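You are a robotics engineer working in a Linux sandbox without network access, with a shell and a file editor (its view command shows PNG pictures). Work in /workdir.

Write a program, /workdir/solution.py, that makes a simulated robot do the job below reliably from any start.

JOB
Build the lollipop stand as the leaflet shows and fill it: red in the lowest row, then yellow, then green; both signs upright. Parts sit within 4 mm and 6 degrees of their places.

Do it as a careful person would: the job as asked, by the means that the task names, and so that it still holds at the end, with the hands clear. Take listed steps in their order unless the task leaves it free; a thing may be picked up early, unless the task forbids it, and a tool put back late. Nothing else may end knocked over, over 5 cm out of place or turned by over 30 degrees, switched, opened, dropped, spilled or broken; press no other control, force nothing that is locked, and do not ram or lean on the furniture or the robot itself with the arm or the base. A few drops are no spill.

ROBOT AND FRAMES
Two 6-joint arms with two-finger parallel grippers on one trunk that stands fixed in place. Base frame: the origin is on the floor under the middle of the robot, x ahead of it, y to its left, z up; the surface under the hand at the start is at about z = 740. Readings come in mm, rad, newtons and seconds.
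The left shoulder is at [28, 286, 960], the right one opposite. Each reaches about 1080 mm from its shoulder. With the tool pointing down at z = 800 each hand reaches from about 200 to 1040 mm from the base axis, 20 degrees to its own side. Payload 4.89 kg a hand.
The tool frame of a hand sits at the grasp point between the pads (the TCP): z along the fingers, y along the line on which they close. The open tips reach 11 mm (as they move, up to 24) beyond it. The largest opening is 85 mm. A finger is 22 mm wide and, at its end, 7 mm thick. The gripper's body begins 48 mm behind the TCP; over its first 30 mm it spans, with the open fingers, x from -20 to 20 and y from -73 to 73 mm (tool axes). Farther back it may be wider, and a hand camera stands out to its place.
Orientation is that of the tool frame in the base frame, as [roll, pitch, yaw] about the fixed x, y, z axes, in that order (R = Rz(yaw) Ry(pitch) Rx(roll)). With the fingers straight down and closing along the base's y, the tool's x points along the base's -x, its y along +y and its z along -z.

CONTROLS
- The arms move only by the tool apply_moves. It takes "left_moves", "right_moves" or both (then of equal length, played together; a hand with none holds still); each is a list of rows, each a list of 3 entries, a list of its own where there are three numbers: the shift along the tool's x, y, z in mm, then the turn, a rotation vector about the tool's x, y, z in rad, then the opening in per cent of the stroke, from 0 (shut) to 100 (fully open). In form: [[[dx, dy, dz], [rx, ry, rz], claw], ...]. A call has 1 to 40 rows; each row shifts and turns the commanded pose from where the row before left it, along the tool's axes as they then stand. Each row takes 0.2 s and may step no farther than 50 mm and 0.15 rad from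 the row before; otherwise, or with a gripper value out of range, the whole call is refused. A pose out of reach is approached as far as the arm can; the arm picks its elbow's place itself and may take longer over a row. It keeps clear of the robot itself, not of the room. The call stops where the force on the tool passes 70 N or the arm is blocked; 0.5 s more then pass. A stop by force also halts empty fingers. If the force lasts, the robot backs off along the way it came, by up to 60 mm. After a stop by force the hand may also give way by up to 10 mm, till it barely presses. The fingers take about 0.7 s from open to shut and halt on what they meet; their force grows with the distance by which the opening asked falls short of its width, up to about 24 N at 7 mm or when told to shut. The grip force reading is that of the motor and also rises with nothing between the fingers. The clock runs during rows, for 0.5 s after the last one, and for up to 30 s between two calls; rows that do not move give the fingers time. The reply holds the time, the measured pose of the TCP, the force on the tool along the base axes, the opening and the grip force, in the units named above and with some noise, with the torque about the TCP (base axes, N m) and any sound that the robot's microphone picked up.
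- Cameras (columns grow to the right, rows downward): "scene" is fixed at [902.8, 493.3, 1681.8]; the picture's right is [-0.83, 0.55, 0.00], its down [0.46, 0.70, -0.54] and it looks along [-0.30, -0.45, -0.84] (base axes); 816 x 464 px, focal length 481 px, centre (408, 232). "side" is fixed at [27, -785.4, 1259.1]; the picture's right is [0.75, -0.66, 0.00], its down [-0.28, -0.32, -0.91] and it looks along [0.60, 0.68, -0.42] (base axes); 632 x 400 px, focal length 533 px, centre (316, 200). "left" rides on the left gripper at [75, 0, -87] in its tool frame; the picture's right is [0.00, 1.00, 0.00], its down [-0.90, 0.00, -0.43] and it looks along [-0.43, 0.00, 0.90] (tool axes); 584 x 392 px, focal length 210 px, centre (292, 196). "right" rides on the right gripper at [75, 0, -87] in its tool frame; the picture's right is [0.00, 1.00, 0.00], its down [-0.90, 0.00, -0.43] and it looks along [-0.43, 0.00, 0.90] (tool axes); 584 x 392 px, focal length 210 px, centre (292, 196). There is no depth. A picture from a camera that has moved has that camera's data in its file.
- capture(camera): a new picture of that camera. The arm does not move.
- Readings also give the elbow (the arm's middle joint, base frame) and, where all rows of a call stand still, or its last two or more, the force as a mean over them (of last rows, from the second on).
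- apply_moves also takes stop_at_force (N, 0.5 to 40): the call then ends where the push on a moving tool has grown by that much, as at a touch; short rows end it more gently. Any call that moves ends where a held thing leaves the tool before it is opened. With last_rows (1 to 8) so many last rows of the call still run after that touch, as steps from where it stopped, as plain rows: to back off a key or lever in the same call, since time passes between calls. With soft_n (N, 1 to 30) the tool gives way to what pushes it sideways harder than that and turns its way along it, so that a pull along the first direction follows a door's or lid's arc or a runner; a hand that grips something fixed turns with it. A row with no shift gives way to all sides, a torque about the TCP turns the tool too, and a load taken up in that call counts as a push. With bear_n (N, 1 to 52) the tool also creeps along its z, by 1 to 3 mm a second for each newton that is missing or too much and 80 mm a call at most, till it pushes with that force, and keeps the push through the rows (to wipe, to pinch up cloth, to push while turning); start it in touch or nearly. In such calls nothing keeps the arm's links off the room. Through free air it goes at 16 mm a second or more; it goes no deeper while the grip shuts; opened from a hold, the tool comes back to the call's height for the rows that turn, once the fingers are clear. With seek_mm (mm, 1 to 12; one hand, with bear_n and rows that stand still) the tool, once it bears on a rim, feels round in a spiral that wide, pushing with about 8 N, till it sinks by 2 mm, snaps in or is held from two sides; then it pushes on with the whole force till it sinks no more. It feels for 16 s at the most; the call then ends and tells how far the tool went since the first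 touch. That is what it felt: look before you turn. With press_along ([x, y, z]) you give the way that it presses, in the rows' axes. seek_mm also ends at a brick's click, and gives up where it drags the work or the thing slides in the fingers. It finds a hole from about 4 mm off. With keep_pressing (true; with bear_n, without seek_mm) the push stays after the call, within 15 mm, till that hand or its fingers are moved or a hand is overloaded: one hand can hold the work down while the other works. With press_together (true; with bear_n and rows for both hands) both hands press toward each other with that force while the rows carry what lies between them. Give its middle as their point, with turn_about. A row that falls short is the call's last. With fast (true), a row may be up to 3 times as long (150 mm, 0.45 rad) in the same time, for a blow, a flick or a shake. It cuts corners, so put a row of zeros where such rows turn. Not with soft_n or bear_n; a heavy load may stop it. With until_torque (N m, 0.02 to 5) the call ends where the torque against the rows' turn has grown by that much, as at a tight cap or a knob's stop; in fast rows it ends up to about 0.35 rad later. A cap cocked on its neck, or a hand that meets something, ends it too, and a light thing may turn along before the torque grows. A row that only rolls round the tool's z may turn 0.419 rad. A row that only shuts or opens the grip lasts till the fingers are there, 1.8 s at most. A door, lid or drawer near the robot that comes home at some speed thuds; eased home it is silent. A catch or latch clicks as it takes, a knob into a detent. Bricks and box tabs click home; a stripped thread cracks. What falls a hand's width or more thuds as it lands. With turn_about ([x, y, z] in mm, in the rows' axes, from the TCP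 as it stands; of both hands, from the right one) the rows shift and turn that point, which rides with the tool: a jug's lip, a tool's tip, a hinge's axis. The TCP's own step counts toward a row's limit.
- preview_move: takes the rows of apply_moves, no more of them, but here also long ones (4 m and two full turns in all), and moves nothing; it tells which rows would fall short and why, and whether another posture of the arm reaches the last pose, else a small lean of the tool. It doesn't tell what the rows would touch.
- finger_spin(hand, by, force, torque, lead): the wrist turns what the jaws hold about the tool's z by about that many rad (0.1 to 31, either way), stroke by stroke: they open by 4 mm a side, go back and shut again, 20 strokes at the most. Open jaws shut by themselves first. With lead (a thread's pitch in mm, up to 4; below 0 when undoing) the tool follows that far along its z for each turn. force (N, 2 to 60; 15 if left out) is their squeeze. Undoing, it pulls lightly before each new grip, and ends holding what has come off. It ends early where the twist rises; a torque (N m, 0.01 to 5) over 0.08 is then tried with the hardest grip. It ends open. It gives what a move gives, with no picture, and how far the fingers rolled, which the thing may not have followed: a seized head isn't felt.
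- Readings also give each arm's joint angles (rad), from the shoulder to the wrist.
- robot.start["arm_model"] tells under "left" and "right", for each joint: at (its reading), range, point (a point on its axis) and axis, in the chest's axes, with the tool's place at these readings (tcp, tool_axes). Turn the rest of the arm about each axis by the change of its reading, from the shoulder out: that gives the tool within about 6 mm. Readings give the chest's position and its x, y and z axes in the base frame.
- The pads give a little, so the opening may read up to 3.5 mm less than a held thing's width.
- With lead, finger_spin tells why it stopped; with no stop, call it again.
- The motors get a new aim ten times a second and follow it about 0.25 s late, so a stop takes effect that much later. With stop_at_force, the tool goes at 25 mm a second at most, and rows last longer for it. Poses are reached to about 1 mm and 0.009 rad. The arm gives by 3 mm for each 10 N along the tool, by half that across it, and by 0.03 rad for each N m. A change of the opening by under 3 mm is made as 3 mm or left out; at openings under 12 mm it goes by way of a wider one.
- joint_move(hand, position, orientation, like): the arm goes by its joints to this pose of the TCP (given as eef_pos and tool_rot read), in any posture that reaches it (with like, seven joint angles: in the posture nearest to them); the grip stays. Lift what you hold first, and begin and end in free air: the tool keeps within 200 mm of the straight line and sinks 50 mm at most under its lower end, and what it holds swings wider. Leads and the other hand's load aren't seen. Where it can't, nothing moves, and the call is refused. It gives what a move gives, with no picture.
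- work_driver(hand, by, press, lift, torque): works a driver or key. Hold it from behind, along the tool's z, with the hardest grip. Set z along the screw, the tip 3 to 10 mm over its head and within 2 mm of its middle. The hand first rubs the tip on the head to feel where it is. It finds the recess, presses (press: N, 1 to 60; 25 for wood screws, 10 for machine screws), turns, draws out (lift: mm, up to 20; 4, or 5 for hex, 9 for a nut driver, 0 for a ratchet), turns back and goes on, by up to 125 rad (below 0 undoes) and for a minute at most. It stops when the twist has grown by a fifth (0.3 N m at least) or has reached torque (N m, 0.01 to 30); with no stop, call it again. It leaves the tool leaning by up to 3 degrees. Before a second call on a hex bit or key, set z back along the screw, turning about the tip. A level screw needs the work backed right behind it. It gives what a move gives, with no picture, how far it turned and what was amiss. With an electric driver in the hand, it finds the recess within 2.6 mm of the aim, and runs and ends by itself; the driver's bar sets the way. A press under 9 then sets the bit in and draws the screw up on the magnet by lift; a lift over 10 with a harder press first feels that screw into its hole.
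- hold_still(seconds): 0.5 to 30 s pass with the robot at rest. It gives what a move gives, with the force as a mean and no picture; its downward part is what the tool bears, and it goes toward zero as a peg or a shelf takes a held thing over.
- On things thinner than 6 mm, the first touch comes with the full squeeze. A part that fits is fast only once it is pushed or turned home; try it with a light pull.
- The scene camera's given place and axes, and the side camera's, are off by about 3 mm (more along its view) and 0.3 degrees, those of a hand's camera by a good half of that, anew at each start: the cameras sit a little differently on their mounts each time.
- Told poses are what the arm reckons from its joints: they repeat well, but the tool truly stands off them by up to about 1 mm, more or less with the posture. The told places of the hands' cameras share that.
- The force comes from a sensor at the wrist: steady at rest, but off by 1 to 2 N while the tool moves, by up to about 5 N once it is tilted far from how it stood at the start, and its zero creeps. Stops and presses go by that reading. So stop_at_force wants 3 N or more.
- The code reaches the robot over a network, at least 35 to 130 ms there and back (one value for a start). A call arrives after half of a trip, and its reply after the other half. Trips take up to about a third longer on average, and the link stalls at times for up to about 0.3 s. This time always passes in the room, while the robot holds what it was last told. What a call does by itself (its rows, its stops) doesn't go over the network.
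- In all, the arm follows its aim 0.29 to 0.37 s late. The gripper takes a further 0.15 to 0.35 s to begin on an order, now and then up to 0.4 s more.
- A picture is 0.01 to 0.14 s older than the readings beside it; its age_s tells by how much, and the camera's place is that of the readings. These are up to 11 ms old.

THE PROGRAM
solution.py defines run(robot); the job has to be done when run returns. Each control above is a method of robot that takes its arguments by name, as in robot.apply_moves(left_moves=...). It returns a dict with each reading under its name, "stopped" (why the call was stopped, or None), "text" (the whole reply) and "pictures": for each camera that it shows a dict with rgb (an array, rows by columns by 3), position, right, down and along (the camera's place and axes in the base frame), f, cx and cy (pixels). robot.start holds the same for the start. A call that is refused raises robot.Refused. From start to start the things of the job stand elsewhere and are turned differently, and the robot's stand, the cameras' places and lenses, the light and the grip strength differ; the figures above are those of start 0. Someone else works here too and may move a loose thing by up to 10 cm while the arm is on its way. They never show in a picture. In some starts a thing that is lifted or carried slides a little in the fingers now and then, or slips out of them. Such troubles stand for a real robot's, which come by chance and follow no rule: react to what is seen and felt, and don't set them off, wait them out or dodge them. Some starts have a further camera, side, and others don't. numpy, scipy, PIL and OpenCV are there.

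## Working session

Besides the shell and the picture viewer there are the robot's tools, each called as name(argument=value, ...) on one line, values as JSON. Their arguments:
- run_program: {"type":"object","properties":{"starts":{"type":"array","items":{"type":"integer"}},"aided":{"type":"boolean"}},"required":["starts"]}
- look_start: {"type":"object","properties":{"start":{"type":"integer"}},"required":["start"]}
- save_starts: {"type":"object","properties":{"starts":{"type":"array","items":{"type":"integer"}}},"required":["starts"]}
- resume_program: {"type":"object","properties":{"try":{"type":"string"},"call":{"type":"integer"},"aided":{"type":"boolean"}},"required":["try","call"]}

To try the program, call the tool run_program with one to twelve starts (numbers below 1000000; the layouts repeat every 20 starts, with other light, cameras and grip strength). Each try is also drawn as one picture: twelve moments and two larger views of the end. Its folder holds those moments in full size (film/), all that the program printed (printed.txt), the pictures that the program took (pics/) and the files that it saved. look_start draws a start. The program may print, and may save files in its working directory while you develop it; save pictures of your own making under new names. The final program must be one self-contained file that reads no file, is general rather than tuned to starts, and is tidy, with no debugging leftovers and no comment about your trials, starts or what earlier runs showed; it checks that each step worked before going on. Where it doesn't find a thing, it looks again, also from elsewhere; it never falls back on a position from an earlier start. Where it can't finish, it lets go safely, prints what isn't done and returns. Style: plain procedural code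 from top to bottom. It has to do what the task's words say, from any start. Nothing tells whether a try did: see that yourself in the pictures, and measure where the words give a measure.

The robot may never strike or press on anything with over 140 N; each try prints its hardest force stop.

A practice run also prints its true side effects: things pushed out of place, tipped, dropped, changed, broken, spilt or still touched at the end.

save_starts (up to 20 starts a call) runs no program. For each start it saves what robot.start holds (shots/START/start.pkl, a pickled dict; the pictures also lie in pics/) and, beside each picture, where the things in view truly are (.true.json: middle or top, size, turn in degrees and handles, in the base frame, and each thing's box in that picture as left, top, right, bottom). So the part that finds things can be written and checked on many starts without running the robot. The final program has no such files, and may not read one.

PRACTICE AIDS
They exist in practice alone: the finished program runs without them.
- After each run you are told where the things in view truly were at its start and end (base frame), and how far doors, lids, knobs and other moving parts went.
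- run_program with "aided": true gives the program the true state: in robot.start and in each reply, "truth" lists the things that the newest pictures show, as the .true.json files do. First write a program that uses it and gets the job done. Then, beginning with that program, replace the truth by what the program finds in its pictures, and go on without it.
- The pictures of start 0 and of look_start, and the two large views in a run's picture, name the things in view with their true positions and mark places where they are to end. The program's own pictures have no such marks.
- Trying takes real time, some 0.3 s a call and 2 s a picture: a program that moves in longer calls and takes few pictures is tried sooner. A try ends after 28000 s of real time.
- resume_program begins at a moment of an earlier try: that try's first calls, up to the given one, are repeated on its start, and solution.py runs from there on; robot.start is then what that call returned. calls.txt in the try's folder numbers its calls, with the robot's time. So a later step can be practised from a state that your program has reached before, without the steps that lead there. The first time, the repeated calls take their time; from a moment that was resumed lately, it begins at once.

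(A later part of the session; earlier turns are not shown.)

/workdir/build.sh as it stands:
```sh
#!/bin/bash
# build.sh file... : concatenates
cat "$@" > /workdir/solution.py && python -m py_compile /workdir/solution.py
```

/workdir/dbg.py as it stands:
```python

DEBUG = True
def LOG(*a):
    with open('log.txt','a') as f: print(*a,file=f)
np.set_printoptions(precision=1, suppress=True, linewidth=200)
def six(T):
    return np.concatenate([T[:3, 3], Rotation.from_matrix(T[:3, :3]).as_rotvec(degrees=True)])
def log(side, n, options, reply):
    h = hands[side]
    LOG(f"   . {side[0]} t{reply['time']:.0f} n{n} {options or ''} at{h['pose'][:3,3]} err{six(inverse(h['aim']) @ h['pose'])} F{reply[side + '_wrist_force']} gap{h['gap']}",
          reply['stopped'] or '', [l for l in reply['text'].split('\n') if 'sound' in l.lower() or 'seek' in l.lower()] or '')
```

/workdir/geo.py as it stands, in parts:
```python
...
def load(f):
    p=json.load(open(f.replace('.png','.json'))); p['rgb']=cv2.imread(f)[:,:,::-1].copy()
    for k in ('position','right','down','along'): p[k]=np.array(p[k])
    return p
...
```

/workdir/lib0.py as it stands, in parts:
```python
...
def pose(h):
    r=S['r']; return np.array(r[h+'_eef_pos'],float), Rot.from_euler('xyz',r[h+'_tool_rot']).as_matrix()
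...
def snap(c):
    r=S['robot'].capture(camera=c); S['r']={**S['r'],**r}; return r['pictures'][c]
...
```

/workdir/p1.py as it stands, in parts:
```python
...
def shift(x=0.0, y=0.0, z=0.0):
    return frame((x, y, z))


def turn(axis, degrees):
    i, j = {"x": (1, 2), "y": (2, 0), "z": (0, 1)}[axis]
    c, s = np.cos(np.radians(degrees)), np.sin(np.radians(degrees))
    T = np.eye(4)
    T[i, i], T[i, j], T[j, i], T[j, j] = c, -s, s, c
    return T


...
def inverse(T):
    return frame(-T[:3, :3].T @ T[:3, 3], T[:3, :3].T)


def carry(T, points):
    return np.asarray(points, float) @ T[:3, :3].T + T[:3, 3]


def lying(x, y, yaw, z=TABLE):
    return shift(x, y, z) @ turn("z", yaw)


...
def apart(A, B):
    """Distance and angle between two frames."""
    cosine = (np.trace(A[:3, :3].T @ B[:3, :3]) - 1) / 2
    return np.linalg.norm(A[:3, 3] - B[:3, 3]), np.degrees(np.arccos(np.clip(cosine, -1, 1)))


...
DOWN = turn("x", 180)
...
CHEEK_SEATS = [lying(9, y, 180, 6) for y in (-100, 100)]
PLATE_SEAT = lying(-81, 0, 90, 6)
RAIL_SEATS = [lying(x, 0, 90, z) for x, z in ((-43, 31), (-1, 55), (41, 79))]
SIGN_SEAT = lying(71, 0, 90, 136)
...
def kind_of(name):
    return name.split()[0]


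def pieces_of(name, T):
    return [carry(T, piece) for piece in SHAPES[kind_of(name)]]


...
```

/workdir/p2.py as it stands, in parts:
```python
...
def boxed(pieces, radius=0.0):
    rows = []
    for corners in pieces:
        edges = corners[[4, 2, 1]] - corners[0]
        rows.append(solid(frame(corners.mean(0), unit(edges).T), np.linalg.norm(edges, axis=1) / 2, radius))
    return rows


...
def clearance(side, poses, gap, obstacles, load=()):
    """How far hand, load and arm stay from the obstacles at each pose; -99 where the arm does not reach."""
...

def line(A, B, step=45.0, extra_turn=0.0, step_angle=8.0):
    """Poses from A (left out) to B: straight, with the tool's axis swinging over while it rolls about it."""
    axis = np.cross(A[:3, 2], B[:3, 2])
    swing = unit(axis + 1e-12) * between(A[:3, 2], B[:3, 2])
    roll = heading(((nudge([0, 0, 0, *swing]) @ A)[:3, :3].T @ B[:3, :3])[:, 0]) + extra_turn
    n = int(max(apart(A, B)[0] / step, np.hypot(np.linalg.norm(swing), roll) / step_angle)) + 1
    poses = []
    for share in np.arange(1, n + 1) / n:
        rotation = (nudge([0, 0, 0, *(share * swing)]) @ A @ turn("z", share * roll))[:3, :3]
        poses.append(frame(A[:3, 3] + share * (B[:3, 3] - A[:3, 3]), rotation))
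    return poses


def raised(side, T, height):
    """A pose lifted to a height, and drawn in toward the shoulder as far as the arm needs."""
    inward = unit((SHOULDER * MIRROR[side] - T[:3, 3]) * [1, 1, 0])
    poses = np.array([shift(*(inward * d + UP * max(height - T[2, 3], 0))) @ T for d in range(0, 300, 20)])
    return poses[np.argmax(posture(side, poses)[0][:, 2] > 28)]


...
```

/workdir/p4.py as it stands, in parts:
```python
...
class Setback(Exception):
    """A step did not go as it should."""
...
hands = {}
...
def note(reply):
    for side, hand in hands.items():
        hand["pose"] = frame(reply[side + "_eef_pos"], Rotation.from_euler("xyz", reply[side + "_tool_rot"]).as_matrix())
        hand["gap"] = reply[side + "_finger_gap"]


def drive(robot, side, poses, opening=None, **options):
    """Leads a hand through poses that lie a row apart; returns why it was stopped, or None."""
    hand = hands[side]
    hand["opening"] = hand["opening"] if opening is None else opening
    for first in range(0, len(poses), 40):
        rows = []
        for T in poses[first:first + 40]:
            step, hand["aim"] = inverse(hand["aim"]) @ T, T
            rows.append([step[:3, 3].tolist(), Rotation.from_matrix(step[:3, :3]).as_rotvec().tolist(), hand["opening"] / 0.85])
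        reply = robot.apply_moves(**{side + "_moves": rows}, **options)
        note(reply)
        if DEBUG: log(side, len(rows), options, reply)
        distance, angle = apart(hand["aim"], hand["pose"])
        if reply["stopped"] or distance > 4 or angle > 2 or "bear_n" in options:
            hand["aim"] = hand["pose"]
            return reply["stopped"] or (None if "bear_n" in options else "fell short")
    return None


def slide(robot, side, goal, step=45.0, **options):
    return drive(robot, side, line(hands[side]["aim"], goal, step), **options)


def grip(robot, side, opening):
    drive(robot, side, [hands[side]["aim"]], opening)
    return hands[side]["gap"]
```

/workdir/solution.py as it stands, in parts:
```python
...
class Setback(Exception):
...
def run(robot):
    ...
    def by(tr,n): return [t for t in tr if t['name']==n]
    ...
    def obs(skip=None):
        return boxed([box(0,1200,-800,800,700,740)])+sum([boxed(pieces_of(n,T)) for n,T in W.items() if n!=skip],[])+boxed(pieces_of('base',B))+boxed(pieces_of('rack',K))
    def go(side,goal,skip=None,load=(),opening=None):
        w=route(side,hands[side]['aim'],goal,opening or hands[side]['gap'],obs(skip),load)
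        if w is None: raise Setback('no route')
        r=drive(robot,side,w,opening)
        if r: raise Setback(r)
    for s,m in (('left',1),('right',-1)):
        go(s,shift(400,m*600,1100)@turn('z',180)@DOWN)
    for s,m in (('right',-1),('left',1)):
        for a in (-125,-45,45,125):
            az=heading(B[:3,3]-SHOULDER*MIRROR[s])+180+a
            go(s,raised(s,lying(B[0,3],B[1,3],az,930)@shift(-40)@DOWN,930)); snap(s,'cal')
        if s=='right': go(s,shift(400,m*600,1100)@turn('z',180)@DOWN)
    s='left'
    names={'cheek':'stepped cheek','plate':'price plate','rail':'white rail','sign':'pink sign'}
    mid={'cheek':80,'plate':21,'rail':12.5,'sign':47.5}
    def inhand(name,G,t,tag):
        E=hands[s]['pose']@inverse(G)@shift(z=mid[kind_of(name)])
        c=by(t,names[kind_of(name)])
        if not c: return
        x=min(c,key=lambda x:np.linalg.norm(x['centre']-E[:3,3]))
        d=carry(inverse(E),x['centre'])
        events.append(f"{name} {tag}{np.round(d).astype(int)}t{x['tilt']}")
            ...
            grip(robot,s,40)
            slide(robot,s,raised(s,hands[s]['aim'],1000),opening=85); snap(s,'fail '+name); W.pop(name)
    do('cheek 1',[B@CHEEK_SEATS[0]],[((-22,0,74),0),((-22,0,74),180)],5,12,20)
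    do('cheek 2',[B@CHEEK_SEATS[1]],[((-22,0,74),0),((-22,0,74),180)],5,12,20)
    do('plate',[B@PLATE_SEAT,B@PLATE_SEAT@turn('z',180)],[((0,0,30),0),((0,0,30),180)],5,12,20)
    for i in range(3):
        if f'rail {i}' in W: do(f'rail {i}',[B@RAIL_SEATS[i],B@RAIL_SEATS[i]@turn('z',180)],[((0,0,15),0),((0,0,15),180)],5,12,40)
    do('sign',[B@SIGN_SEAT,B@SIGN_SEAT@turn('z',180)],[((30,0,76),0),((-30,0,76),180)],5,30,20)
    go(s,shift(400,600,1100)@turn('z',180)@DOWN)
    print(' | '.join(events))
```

```bash
cd /workdir; for s in 0 5 6 7; do echo == $s; grep -n -B1 -E "err\[[^]]*([ \[-][0-9]{2,}\.|[ \[-][4-9]\.)" runs/011_start$s/log.txt | grep -v "force on the tool changed" | cut -c1-260 | tail -8; done; grep == runs/011_start5/log.txt | head -3; head -22 runs/011_start5/log.txt | tail -12 | cut -c1-200
```

```text
== 0
61-   . l t132 n1  at[503.2  -7.2 840.7] err[-0.2  1.2  0.3  0.1 -0.  -0.3] F[0.4, -0.2, -0.8] gap24.0  
--
73-   . l t151 n1  at[544.6  -8.8 865.5] err[-0.3  0.6 -0.5 -0.1  0.7 -0.2] F[0.4, 0.9, -0.5] gap24.0  
--
85-   . l t170 n1  at[ 574.7   21.5 1001.6] err[ 1.  -0.3 -0.6 -0.2 -0.5  0.3] F[-0.3, 0.0, -0.7] gap4.0  
--
89-   . l t177 n2  at[ 575.    19.5 1076. ] err[-1.   0.   0.   0.2  0.6  0.2] F[0.2, 0.0, -0.6] gap84.8  
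90:   . l t181 n14  at[ 399.5  598.1 1106.5] err[ 0.5 -1.9 -6.5 -0.4 -0.2  0. ] F[0.8, -0.1, -0.3] gap84.8  
== 5
30-   . l t72 n2  at[684.5 234.3 830.3] err[ 0.4 -0.2 -0.3  0.2 -0.1  0.2] F[0.0, 0.3, 0.1] gap19.8  
--
81-   . l t170 n2  at[ 670.5   16.7 1076.6] err[ 1.7 -0.5 -0.6  0.1 -0.3 -0. ] F[0.2, 0.0, -0.2] gap85.1  
82:   . l t174 n15  at[ 399.3  601.6 1095.2] err[ 0.7  1.6  4.8  0.6 -0.2 -0.2] F[0.6, 0.1, 0.1] gap85.1  
== 6
17-   . l t49 n2  at[824.4 227.5 864.7] err[ 0.7  0.1 -0.7  0.2 -0.1 -0.1] F[0.4, 0.3, -0.3] gap0.0  
18:   . l t50 n19  at[824.4 227.3 867.8] err[-143.4  442.3    3.2    0.2    0.   117. ] F[0.3, -0.1, -0.3] gap0.0 stopped in row 1 (left hand): the held thing left the tool; the commanded pose is now the measured one 
--
52-== rail 1
53:   . l t121 n24  at[527.4 149.7 874.6] err[-1.6 -1.5  4.4 -0.3  0.9  0.3] F[0.4, 0.5, 0.2] gap85.2  
--
58-   . l t128 n2  at[665.2 171.8 809.5] err[ 0.2 -0.2 -0.5  0.1 -0.  -0. ] F[-0.1, -0.1, 0.5] gap40.0  
== 7
19-   . l t53 n1  at[379.2 -71.7 850.5] err[ 0.1 -0.1  0.5  0.1  0.1  0.1] F[0.1, 0.2, -0.3] gap6.1  
--
43-   . l t92 n1  at[516.8 -12.9 806.4] err[ 0.3 -0.5  0.6  0.3  0.   0. ] F[0.5, 0.1, 0.3] gap3.8  
--
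64-   . l t132 n1  at[483.  -85.3 840.2] err[-0.3  0.4  0.8 -0.2  0.1 -0. ] F[0.8, -0.2, -0.2] gap24.0  
--
69-== rail 2
70:   . l t146 n38  at[682.3 269.4 883. ] err[ 1.8 -4.2 -4.   0.3  0.   0.7] F[0.8, -0.3, 0.0] gap84.8  
== cheek 1
== cheek 2
== plate
   . l t40 n11  at[603.1  25.3 929.9] err[-0.4 -0.4  0.1  0.2  0.1  0.1] F[-0.1, 0.3, -0.2] gap85.1  
== cheek 1
   . l t45 n24  at[702.9 336.  944.2] err[ 0.7  0.3 -0.2 -0.  -0.1  0.2] F[0.1, 0.0, -0.2] gap85.1  
   . l t47 n2  at[703.  336.4 874.8] err[ 1.1  0.3 -0.8  0.2 -0.1  0.2] F[0.2, -0.1, 0.2] gap19.8  
   . l t50 n6 {'stop_at_force': 8} at[703.  336.1 834.4] err[ 0.8  0.4 -0.4  0.2 -0.1  0.2] F[0.4, 0.6, 0.1] gap19.8  
   . l t51 n1  at[702.9 336.  834.4] err[ 0.7  0.3 -0.4  0.2 -0.1  0.2] F[0.3, 0.6, 0.1] gap6.1  
   . l t52 n2  at[703.  336.2 864.2] err[ 0.9  0.4 -0.2  0.2 -0.1  0.2] F[0.4, 0.4, -0.4] gap0.0 stopped in row 2 (left hand): the held thing left the tool; the commanded pose is now the measured one 
   . l t54 n1  at[702.9 336.1 864.2] err[-0.1 -0.1  0.   0.   0.   0. ] F[0.2, 0.3, -0.2] gap39.9  
   . l t56 n4  at[ 702.7  335.9 1000.2] err[-0.3 -0.2 -0.2 -0.2  0.   0. ] F[0.5, 0.4, -0.3] gap85.1  
== cheek 2
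   . l t57 n2  at[747.7 327.2 943.7] err[-0.2 -0.1  0.3  0.1 -0.1  0.2] F[0.2, 0.0, -0.2] gap85.1  
   . l t59 n2  at[748.  327.6 873.9] err[ 0.3  0.2  0.1  0.3 -0.1  0.2] F[0.4, 0.4, 0.1] gap19.8  
```

View /workdir/runs/011_start6/film.png

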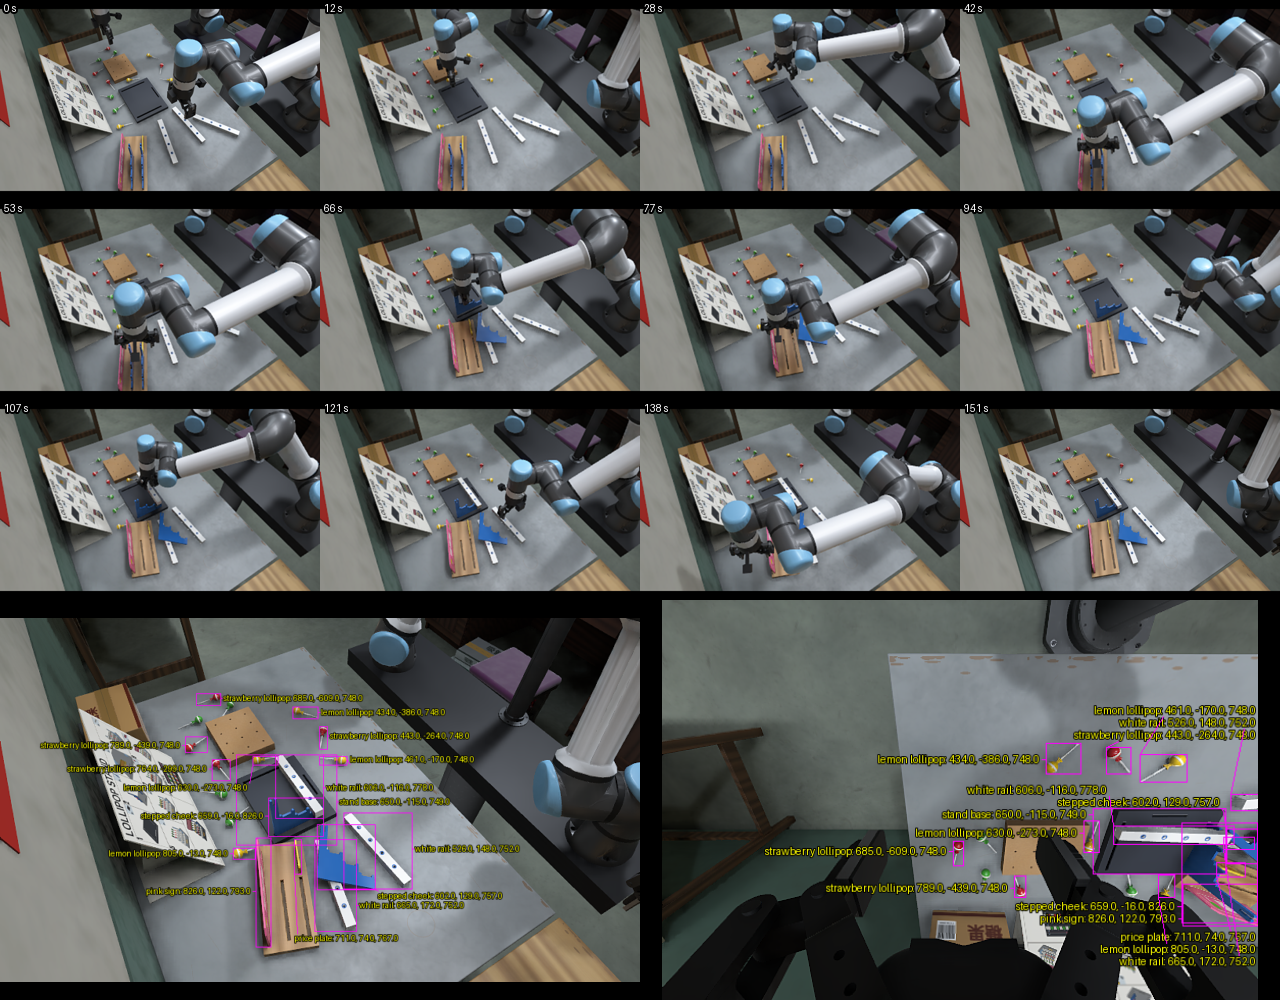

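```bash
cd /workdir && for s in 0 5 6 7; do echo == $s; grep -n -E "==|left the tool|gap0.0" runs/011_start$s/log.txt | cut -c1-150 | tr '\n' ';' | sed 's/   \. l//g; s/err\[[^]]*\]//g; s/stopped in row/ROW/g'; echo; done; sed -n 20,28p runs/011_start5/log.txt | cut -c1-180; python - <<'EOF'
import json
for s in (5,6,0,7):
    m=json.load(open(f'/workdir/runs/011_start{s}/meta.json'))
    for x in m:
        if x['tag'].startswith(('fail','held cheek')): print(s,x['tag'],[(t['centre'],t['yaw'],t['tilt']) for t in x['truth'] if ('cheek' in t['name'] and 'cheek' in x['tag']) or ('rail' in t['name'] and 'rail' in x['tag'])])
EOF
```

```text
== 0
12:== cheek 1;24:== cheek 2;36:== plate;48:== rail 0;54:== rail 1;66:== rail 2;78:== sign;
== 5
12:== cheek 1;17: t52 n2  at[703.  336.2 864.2]  F[0.4, 0.4, -0.4] gap0.0 ROW 2 (left hand): the held thing left ;20:== cheek 2;25: t64 n2  at[748.4 327.5 863.7]  F[0.5, 0.3, -0.4] gap0.0 ROW 2 (left hand): the held thing left ;28:== plate;34:== rail 0;46:== rail 1;58:== rail 2;70:== sign;
== 6
12:== cheek 1;17: t49 n2  at[824.4 227.5 864.7]  F[0.4, 0.3, -0.3] gap0.0  ;18: t50 n19  at[824.4 227.3 867.8]  F[0.3, -0.1, -0.3] gap0.0 ROW 1 (left hand): the he;21:== cheek 2;33:== plate;37: t83 n1  at[777.4 135.3 792.5]  F[-1.7, 0.3, 4.4] gap0.0  ;40:== rail 0;52:== rail 1;56:== rail 2;62:== sign;66: t143 n1  at[909.5 196.6 835.5]  F[-0.1, 0.3, 0.5] gap0.0  ;
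== 7
12:== cheek 1;24:== cheek 2;36:== plate;48:== rail 0;53: t107 n2  at[427.9 194.  799.2]  F[0.3, 0.1, -0.3] gap0.0 ROW 2 (left hand): the held thing left;56:== rail 1;69:== rail 2;73:== sign;
== cheek 2
   . l t57 n2  at[747.7 327.2 943.7] err[-0.2 -0.1  0.3  0.1 -0.1  0.2] F[0.2, 0.0, -0.2] gap85.1  
   . l t59 n2  at[748.  327.6 873.9] err[ 0.3  0.2  0.1  0.3 -0.1  0.2] F[0.4, 0.4, 0.1] gap19.8  
   . l t62 n6 {'stop_at_force': 8} at[748.3 327.5 833.8] err[ 0.2  0.5  0.2  0.3 -0.2  0.2] F[0.2, 0.4, 0.0] gap19.8  
   . l t63 n1  at[748.3 327.5 833.7] err[ 0.2  0.5  0.3  0.3 -0.1  0.2] F[0.1, 0.2, 0.2] gap6.1  
   . l t64 n2  at[748.4 327.5 863.7] err[ 0.2  0.6  0.3  0.3 -0.1  0.2] F[0.5, 0.3, -0.4] gap0.0 stopped in row 2 (left hand): the held thing left the tool; the commanded pose is n
   . l t66 n1  at[748.5 327.5 863.6] err[ 0.   0.1  0.1  0.  -0.1  0. ] F[0.5, 0.2, -0.4] gap39.9  
   . l t68 n4  at[ 748.4  327.3 1000.1] err[-0.2  0.  -0.1 -0.1  0.   0. ] F[-0.1, 0.4, -0.5] gap85.1  
== plate
5 held cheek 1 [([751.0, 349.0, 826.0], -100.0, 0), ([707.0, 357.0, 826.0], -100.0, 0)]
5 fail cheek 1 [([751.0, 349.0, 826.0], -100.0, 0), ([706.0, 357.0, 826.0], -100.0, 0)]
5 held cheek 2 [([752.0, 349.0, 826.0], -100.0, 0), ([706.0, 357.0, 826.0], -100.0, 0)]
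5 fail cheek 2 [([752.0, 349.0, 826.0], -100.0, 0), ([706.0, 357.0, 826.0], -100.0, 0)]
5 fail plate []
6 held cheek 1 [([875.0, 226.0, 826.0], -117.0, 0), ([835.0, 247.0, 826.0], -117.0, 0)]
6 fail cheek 1 [([875.0, 226.0, 826.0], -117.0, 0), ([835.0, 248.0, 826.0], -117.0, 0)]
6 held cheek 2 [([875.0, 226.0, 826.0], -117.0, 0), ([835.0, 248.0, 826.0], -117.0, 0)]
6 fail plate []
6 fail rail 1 [([606.0, -116.0, 778.0], 90.0, 3), ([526.0, 148.0, 752.0], -85.0, 0), ([665.0, 172.0, 752.0], -102.0, 0)]
6 fail rail 2 [([606.0, -116.0, 778.0], 90.0, 3), ([526.0, 148.0, 752.0], -85.0, 0), ([665.0, 172.0, 752.0], -102.0, 0)]
6 fail sign []
0 held cheek 1 [([766.0, 316.0, 826.0], -107.0, 0), ([723.0, 328.0, 826.0], -107.0, 1)]
0 held cheek 2 [([766.0, 316.0, 826.0], -107.0, 0), ([510.0, -107.0, 832.0], -2.0, 5)]
0 fail rail 0 [([522.0, 318.0, 752.0], -89.0, 0), ([618.0, 306.0, 752.0], -90.0, 0), ([421.0, 286.0, 752.0], 125.0, 0)]
7 held cheek 1 [([814.0, 255.0, 826.0], -98.0, 0), ([767.0, 262.0, 826.0], -98.0, 0)]
7 held cheek 2 [([812.0, 256.0, 826.0], -98.0, 1), ([387.0, -56.0, 831.0], -115.0, 5)]
7 fail rail 0 [([434.0, 195.0, 752.0], 108.0, 0), ([569.0, 239.0, 752.0], -84.0, 0), ([678.0, 271.0, 752.0], -87.0, 0)]
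7 fail rail 2 [([434.0, 195.0, 752.0], 108.0, 0), ([482.0, -86.0, 811.0], -24.0, 5), ([678.0, 271.0, 752.0], -87.0, 0)]
```

```bash
cd /workdir && cp exp.py exp_asm.py && python - <<'EOF'
s=open('/workdir/p4.py').read()
i=s.index("def drive"); j=s.index("def slide")
s=s[:i]+'''def drive(robot, side, poses, opening=None, **options):
    """Leads a hand through poses that lie a row apart; returns why it was stopped, or None."""
    hand = hands[side]
    hand["opening"] = hand["opening"] if opening is None else opening
    for first in range(0, len(poses), 40):
        rows, aim = [], hand["pose"]
        for T in poses[first:first + 40]:
            step, aim = inverse(aim) @ T, T
            rows.append([step[:3, 3].tolist(), Rotation.from_matrix(step[:3, :3]).as_rotvec().tolist(), hand["opening"] / 0.85])
        reply = robot.apply_moves(**{side + "_moves": rows}, **options)
        note(reply)
        if DEBUG: log(side, len(rows), options, reply, aim)
        distance, angle = apart(aim, hand["pose"])
        if reply["stopped"] or (distance > 4 or angle > 2) and "bear_n" not in options:
            return reply["stopped"] or "fell short"
    return None


'''+s[j:].replace('["aim"]','["pose"]')
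open('/workdir/p4.py','w').write(s)
s=open('/workdir/dbg.py').read()
s=s.replace("options, reply):","options, reply, aim):").replace("h['aim']","aim").replace("gap{h['gap']}","gap{h['gap']} G{reply[side + '_grasp_force']}")
open('/workdir/dbg.py','w').write(s)
s=open('/workdir/p2.py').read()
s=s.replace("step=45.0, extra_turn=0.0, step_angle=8.0","step=44.0, extra_turn=0.0, step_angle=7.5")
open('/workdir/p2.py','w').write(s)
EOF
sed -i "s/\['aim'\]/['pose']/g" exp_asm.py
cat > exp.py <<'EOF'

def run(robot):
    for side in ("left","right"): hands[side]={"opening":0.0}
    note(robot.start)
    s='left'; P=hands[s]['pose']
    def tell(tag):
        r=robot.hold_still(seconds=0.5); t=r['truth']; t=t['things'] if isinstance(t,dict) else t
        print(tag,r['time'],r['left_eef_pos'],r['left_wrist_force'],r['left_finger_gap'],r['left_grasp_force'],[(x['centre'],x['tilt']) for x in t if 'cheek' in x['name']][1:])
    tell('start')
    for k in range(3):
        for z in (5,10,20,30,45,60):
            r=slide(robot,s,shift(z=z)@P); tell(z)
            if r: print(r); break
        else: return
        grip(robot,s,20); slide(robot,s,P,10); grip(robot,s,0); tell('again')
EOF
./build.sh p1.py p2.py p3.py p4.py dbg.py exp.py; grep -n -E " 5[0-3]\.[0-9] s" runs/011_start5/calls.txt
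```

```text
24:24 50.9 s apply_moves
25:25 50.9 s capture
26:26 52.3 s apply_moves
27:27 53.9 s apply_moves
```

resume_program(try="runs/011_start5", call=25, aided=true)

```text
start 5: the program ran to its end; ended at 64 s after 13 calls; force stops 0; side effects: stand cheek is still touched; picture: runs/012_start5/film.png
truly, at the start (base frame, mm): stand base middle [600.0, -15.0, 749.0], turned -90.0 degrees; stepped cheek middle [751.0, 349.0, 826.0], turned -100.0 degrees; stepped cheek middle [706.0, 357.0, 826.0], turned -100.0 degrees; price plate middle [685.0, 234.0, 767.0], turned -100.0 degrees; pink sign middle [788.0, 302.0, 793.0], turned -100.0 degrees; white rail middle [388.0, 129.0, 752.0], turned 65.0 degrees; strawberry lollipop middle [417.0, -46.0, 748.0], turned 89.0 degrees; strawberry lollipop middle [763.0, -248.0, 748.0], turned 78.0 degrees; strawberry lollipop middle [748.0, -285.0, 748.0], turned 26.0 degrees; strawberry lollipop middle [488.0, -196.0, 748.0], turned 6.0 degrees; white rail middle [534.0, 244.0, 752.0], turned -88.0 degrees; lemon lollipop middle [397.0, -125.0, 748.0], turned 76.0 degrees; lemon lollipop middle [757.0, -49.0, 748.0], turned 26.0 degrees; lemon lollipop middle [775.0, -164.0, 748.0], turned 7.0 degrees; lemon lollipop middle [395.0, -198.0, 748.0], turned -54.0 degrees; white rail middle [599.0, 268.0, 752.0], turned -90.0 degrees
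truly, at the end (base frame, mm): stand base middle [600.0, -15.0, 749.0], turned -90.0 degrees; stepped cheek middle [751.0, 349.0, 826.0], turned -100.0 degrees; stepped cheek middle [707.0, 356.0, 876.0], turned -100.0 degrees; price plate middle [685.0, 234.0, 767.0], turned -100.0 degrees; pink sign middle [788.0, 302.0, 793.0], turned -100.0 degrees; white rail middle [388.0, 129.0, 752.0], turned 65.0 degrees; strawberry lollipop middle [417.0, -46.0, 748.0], turned 89.0 degrees; strawberry lollipop middle [763.0, -248.0, 748.0], turned 78.0 degrees; strawberry lollipop middle [748.0, -285.0, 748.0], turned 26.0 degrees; strawberry lollipop middle [488.0, -196.0, 748.0], turned 6.0 degrees; white rail middle [534.0, 244.0, 752.0], turned -88.0 degrees; lemon lollipop middle [397.0, -125.0, 748.0], turned 76.0 degrees; lemon lollipop middle [757.0, -49.0, 748.0], turned 26.0 degrees; lemon lollipop middle [775.0, -164.0, 748.0], turned 7.0 degrees; lemon lollipop middle [395.0, -198.0, 748.0], turned -54.0 degrees; white rail middle [599.0, 268.0, 752.0], turned -90.0 degrees
start 52.0 [702.9, 336.3, 834.3] [0.3, 0.5, 0.0] 6.1 34.7 [([707.0, 357.0, 826.0], 0)]
5 54.0 [703.0, 336.1, 839.4] [0.1, 0.7, -0.1] 6.1 34.8 [([707.0, 356.0, 826.0], 1)]
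10 56.0 [702.8, 336.1, 844.5] [0.1, 0.3, -0.3] 6.1 35.3 [([707.0, 356.0, 826.0], 1)]
20 58.0 [702.8, 336.2, 854.2] [0.1, 0.3, -0.8] 6.1 34.8 [([707.0, 356.0, 836.0], 0)]
30 60.0 [702.7, 336.0, 864.2] [0.5, 0.1, -0.7] 6.1 35.6 [([707.0, 356.0, 846.0], 0)]
45 62.0 [703.3, 336.4, 879.1] [-0.1, 0.3, -1.3] 6.1 35.1 [([707.0, 356.0, 861.0], 0)]
60 64.0 [703.0, 336.3, 894.3] [-0.2, 0.0, -1.0] 6.1 34.7 [([707.0, 356.0, 876.0], 0)]
```

```bash
cd /workdir
python - <<'EOF'
s=open('/workdir/exp_asm.py').read()
i=s.index("    def inhand"); j=s.index("    go(s,shift(400,600,1100)@turn('z',180)@DOWN)\n    print")
s=s[:i]+'''    def cur():
        t=LAST['r']['truth']; return t['things'] if isinstance(t,dict) else t
    def inhand(name,G,tag):
        E=hands[s]['pose']@inverse(G)@shift(z=mid[kind_of(name)])
        c=by(cur(),names[kind_of(name)])
        if not c: return
        x=min(c,key=lambda x:np.linalg.norm(x['centre']-E[:3,3]))
        d=carry(inverse(E),x['centre'])
        if np.abs(d).max()>2.5 or x['tilt']>1: events.append(f"{tag}{np.round(d).astype(int)}t{x['tilt']}")
        return d
    def do(name,seats,points,hover,depth,op):
      for attempt in range(3):
        LOG('==',name); events.append('| '+name)
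        T=W[name]; best=None
        for p,flip,tilt in points:
            for seat in seats:
                G=shift(*p)@turn('z',flip)@turn('y',tilt)@DOWN@shift(z=-14)
                c=clearance(s,[shift(z=z)@X@G for X in (T,seat) for z in (0,15,30,50,70,110)],op,obs(name)).min()
                if c>1.5 and best is None: best=(G,seat,(p,flip,tilt))
        if best is None: events.append('noplan'); return
        G,seat,how=best
        if 'cheek' in name: events.append(f'{how[0][2]},{how[1]},{how[2]}')
        try:
            go(s,shift(z=130)@T@G,opening=85); t=snap(s,'pre '+name,T=T,G=G)
            x=min(by(t,names[kind_of(name)]),key=lambda x:np.linalg.norm(x['centre'][:2]-T[:2,3]))
            if np.linalg.norm(x['centre'][:2]-T[:2,3])>6:
                events.append('moved'); W[name]=lying(*x['centre'][:2],x['yaw']+(180 if 'cheek' in name else 0),T[2,3]); continue
            slide(robot,s,shift(z=60)@T@G,opening=op)
            if slide(robot,s,T@G,8,stop_at_force=8): raise Setback('hit on approach')
            if grip(robot,s,0)<2: raise Setback('empty')
            snap(s,'held '+name,T=T,G=G)
            r=slide(robot,s,shift(z=25)@T@G,8); inhand(name,G,'L')
            if r: raise Setback(r)
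            load=boxed(pieces_of(name,inverse(G)))+boxed(pieces_of(name,inverse(G)@shift(z=-10)))
            go(s,shift(z=depth+hover+20)@seat@G,name,load); snap(s,'high '+name,T=seat,G=G); d=inhand(name,G,'C')
            if d[2]<-2.5: G=shift(z=-d[2])@G
            slide(robot,s,shift(z=depth+hover)@seat@G); snap(s,'hover '+name,T=seat,G=G); inhand(name,G,'H')
            r=slide(robot,s,shift(z=-3)@seat@G,3,stop_at_force=6)
            z=(hands[s]['pose']@inverse(G))[2,3]-seat[2,3]
            events.append(f"z{z:.0f}")
            if z>2.5:
                P=hands[s]['pose']
                drive(robot,s,[P]*3,bear_n=12,seek_mm=4,press_along=(-P[2,:3]).tolist())
                LOG(LAST['r']['text'][:600])
                events.append(f"seek{six(inverse(seat)@hands[s]['pose']@inverse(G))[:3].round().astype(int)}")
            P=hands[s]['pose']
            grip(robot,s,op)
            slide(robot,s,shift(z=60)@P,20)
            slide(robot,s,shift(z=130)@P,opening=85); snap(s,'post '+name,T=seat,G=G)
            W[name]=seat
            return
        except Setback as e:
            events.append(f'!! {str(e)[:60]} at {hands[s]["pose"][:3,3]}')
            grip(robot,s,op)
            slide(robot,s,raised(s,hands[s]['pose'],1000)); grip(robot,s,85); snap(s,'fail '+name)
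    CH=[((-21,0,z),f,t) for z in (54,58,62,66,70,74) for f,t in ((0,0),(0,15),(0,25),(180,0),(180,-15),(180,-25))]
    do('cheek 1',[B@CHEEK_SEATS[0]],CH,5,12,18)
    do('cheek 2',[B@CHEEK_SEATS[1]],CH,5,12,18)
    do('plate',[B@PLATE_SEAT,B@PLATE_SEAT@turn('z',180)],[((0,0,z),f,t) for z in (25,29) for t in (0,15,-15) for f in (0,180)],5,12,18)
    for i in range(3):
        do(f'rail {i}',[B@RAIL_SEATS[i],B@RAIL_SEATS[i]@turn('z',180)],[((0,0,z),f,t) for z in (12.5,15) for t in (0,15,-15) for f in (0,180)],5,12,40)
    do('sign',[B@SIGN_SEAT,B@SIGN_SEAT@turn('z',180)],[((0,0,z),f,t) for z in (48,60) for t in (0,15,-15) for f in (0,180)],5,30,18)
'''+s[j:].replace("' | '.join","' '.join")
s=s.replace("    for s,m in (('right',-1),('left',1)):\n        for a in (-125,-45,45,125):","    for s,m in (('right',-1),('left',1)):\n        for a in (-125,-45,45,125):")
open('/workdir/exp.py','w').write(s)
s=open('/workdir/dbg.py').read()
s=s.replace("    h = hands[side]\n","    h = hands[side]; LAST['r']=reply\n").replace("DEBUG = True","DEBUG = True\nLAST={}")
open('/workdir/dbg.py','w').write(s)
EOF
./build.sh p1.py p2.py p3.py p4.py dbg.py exp.py
```

```text
(no output)
```

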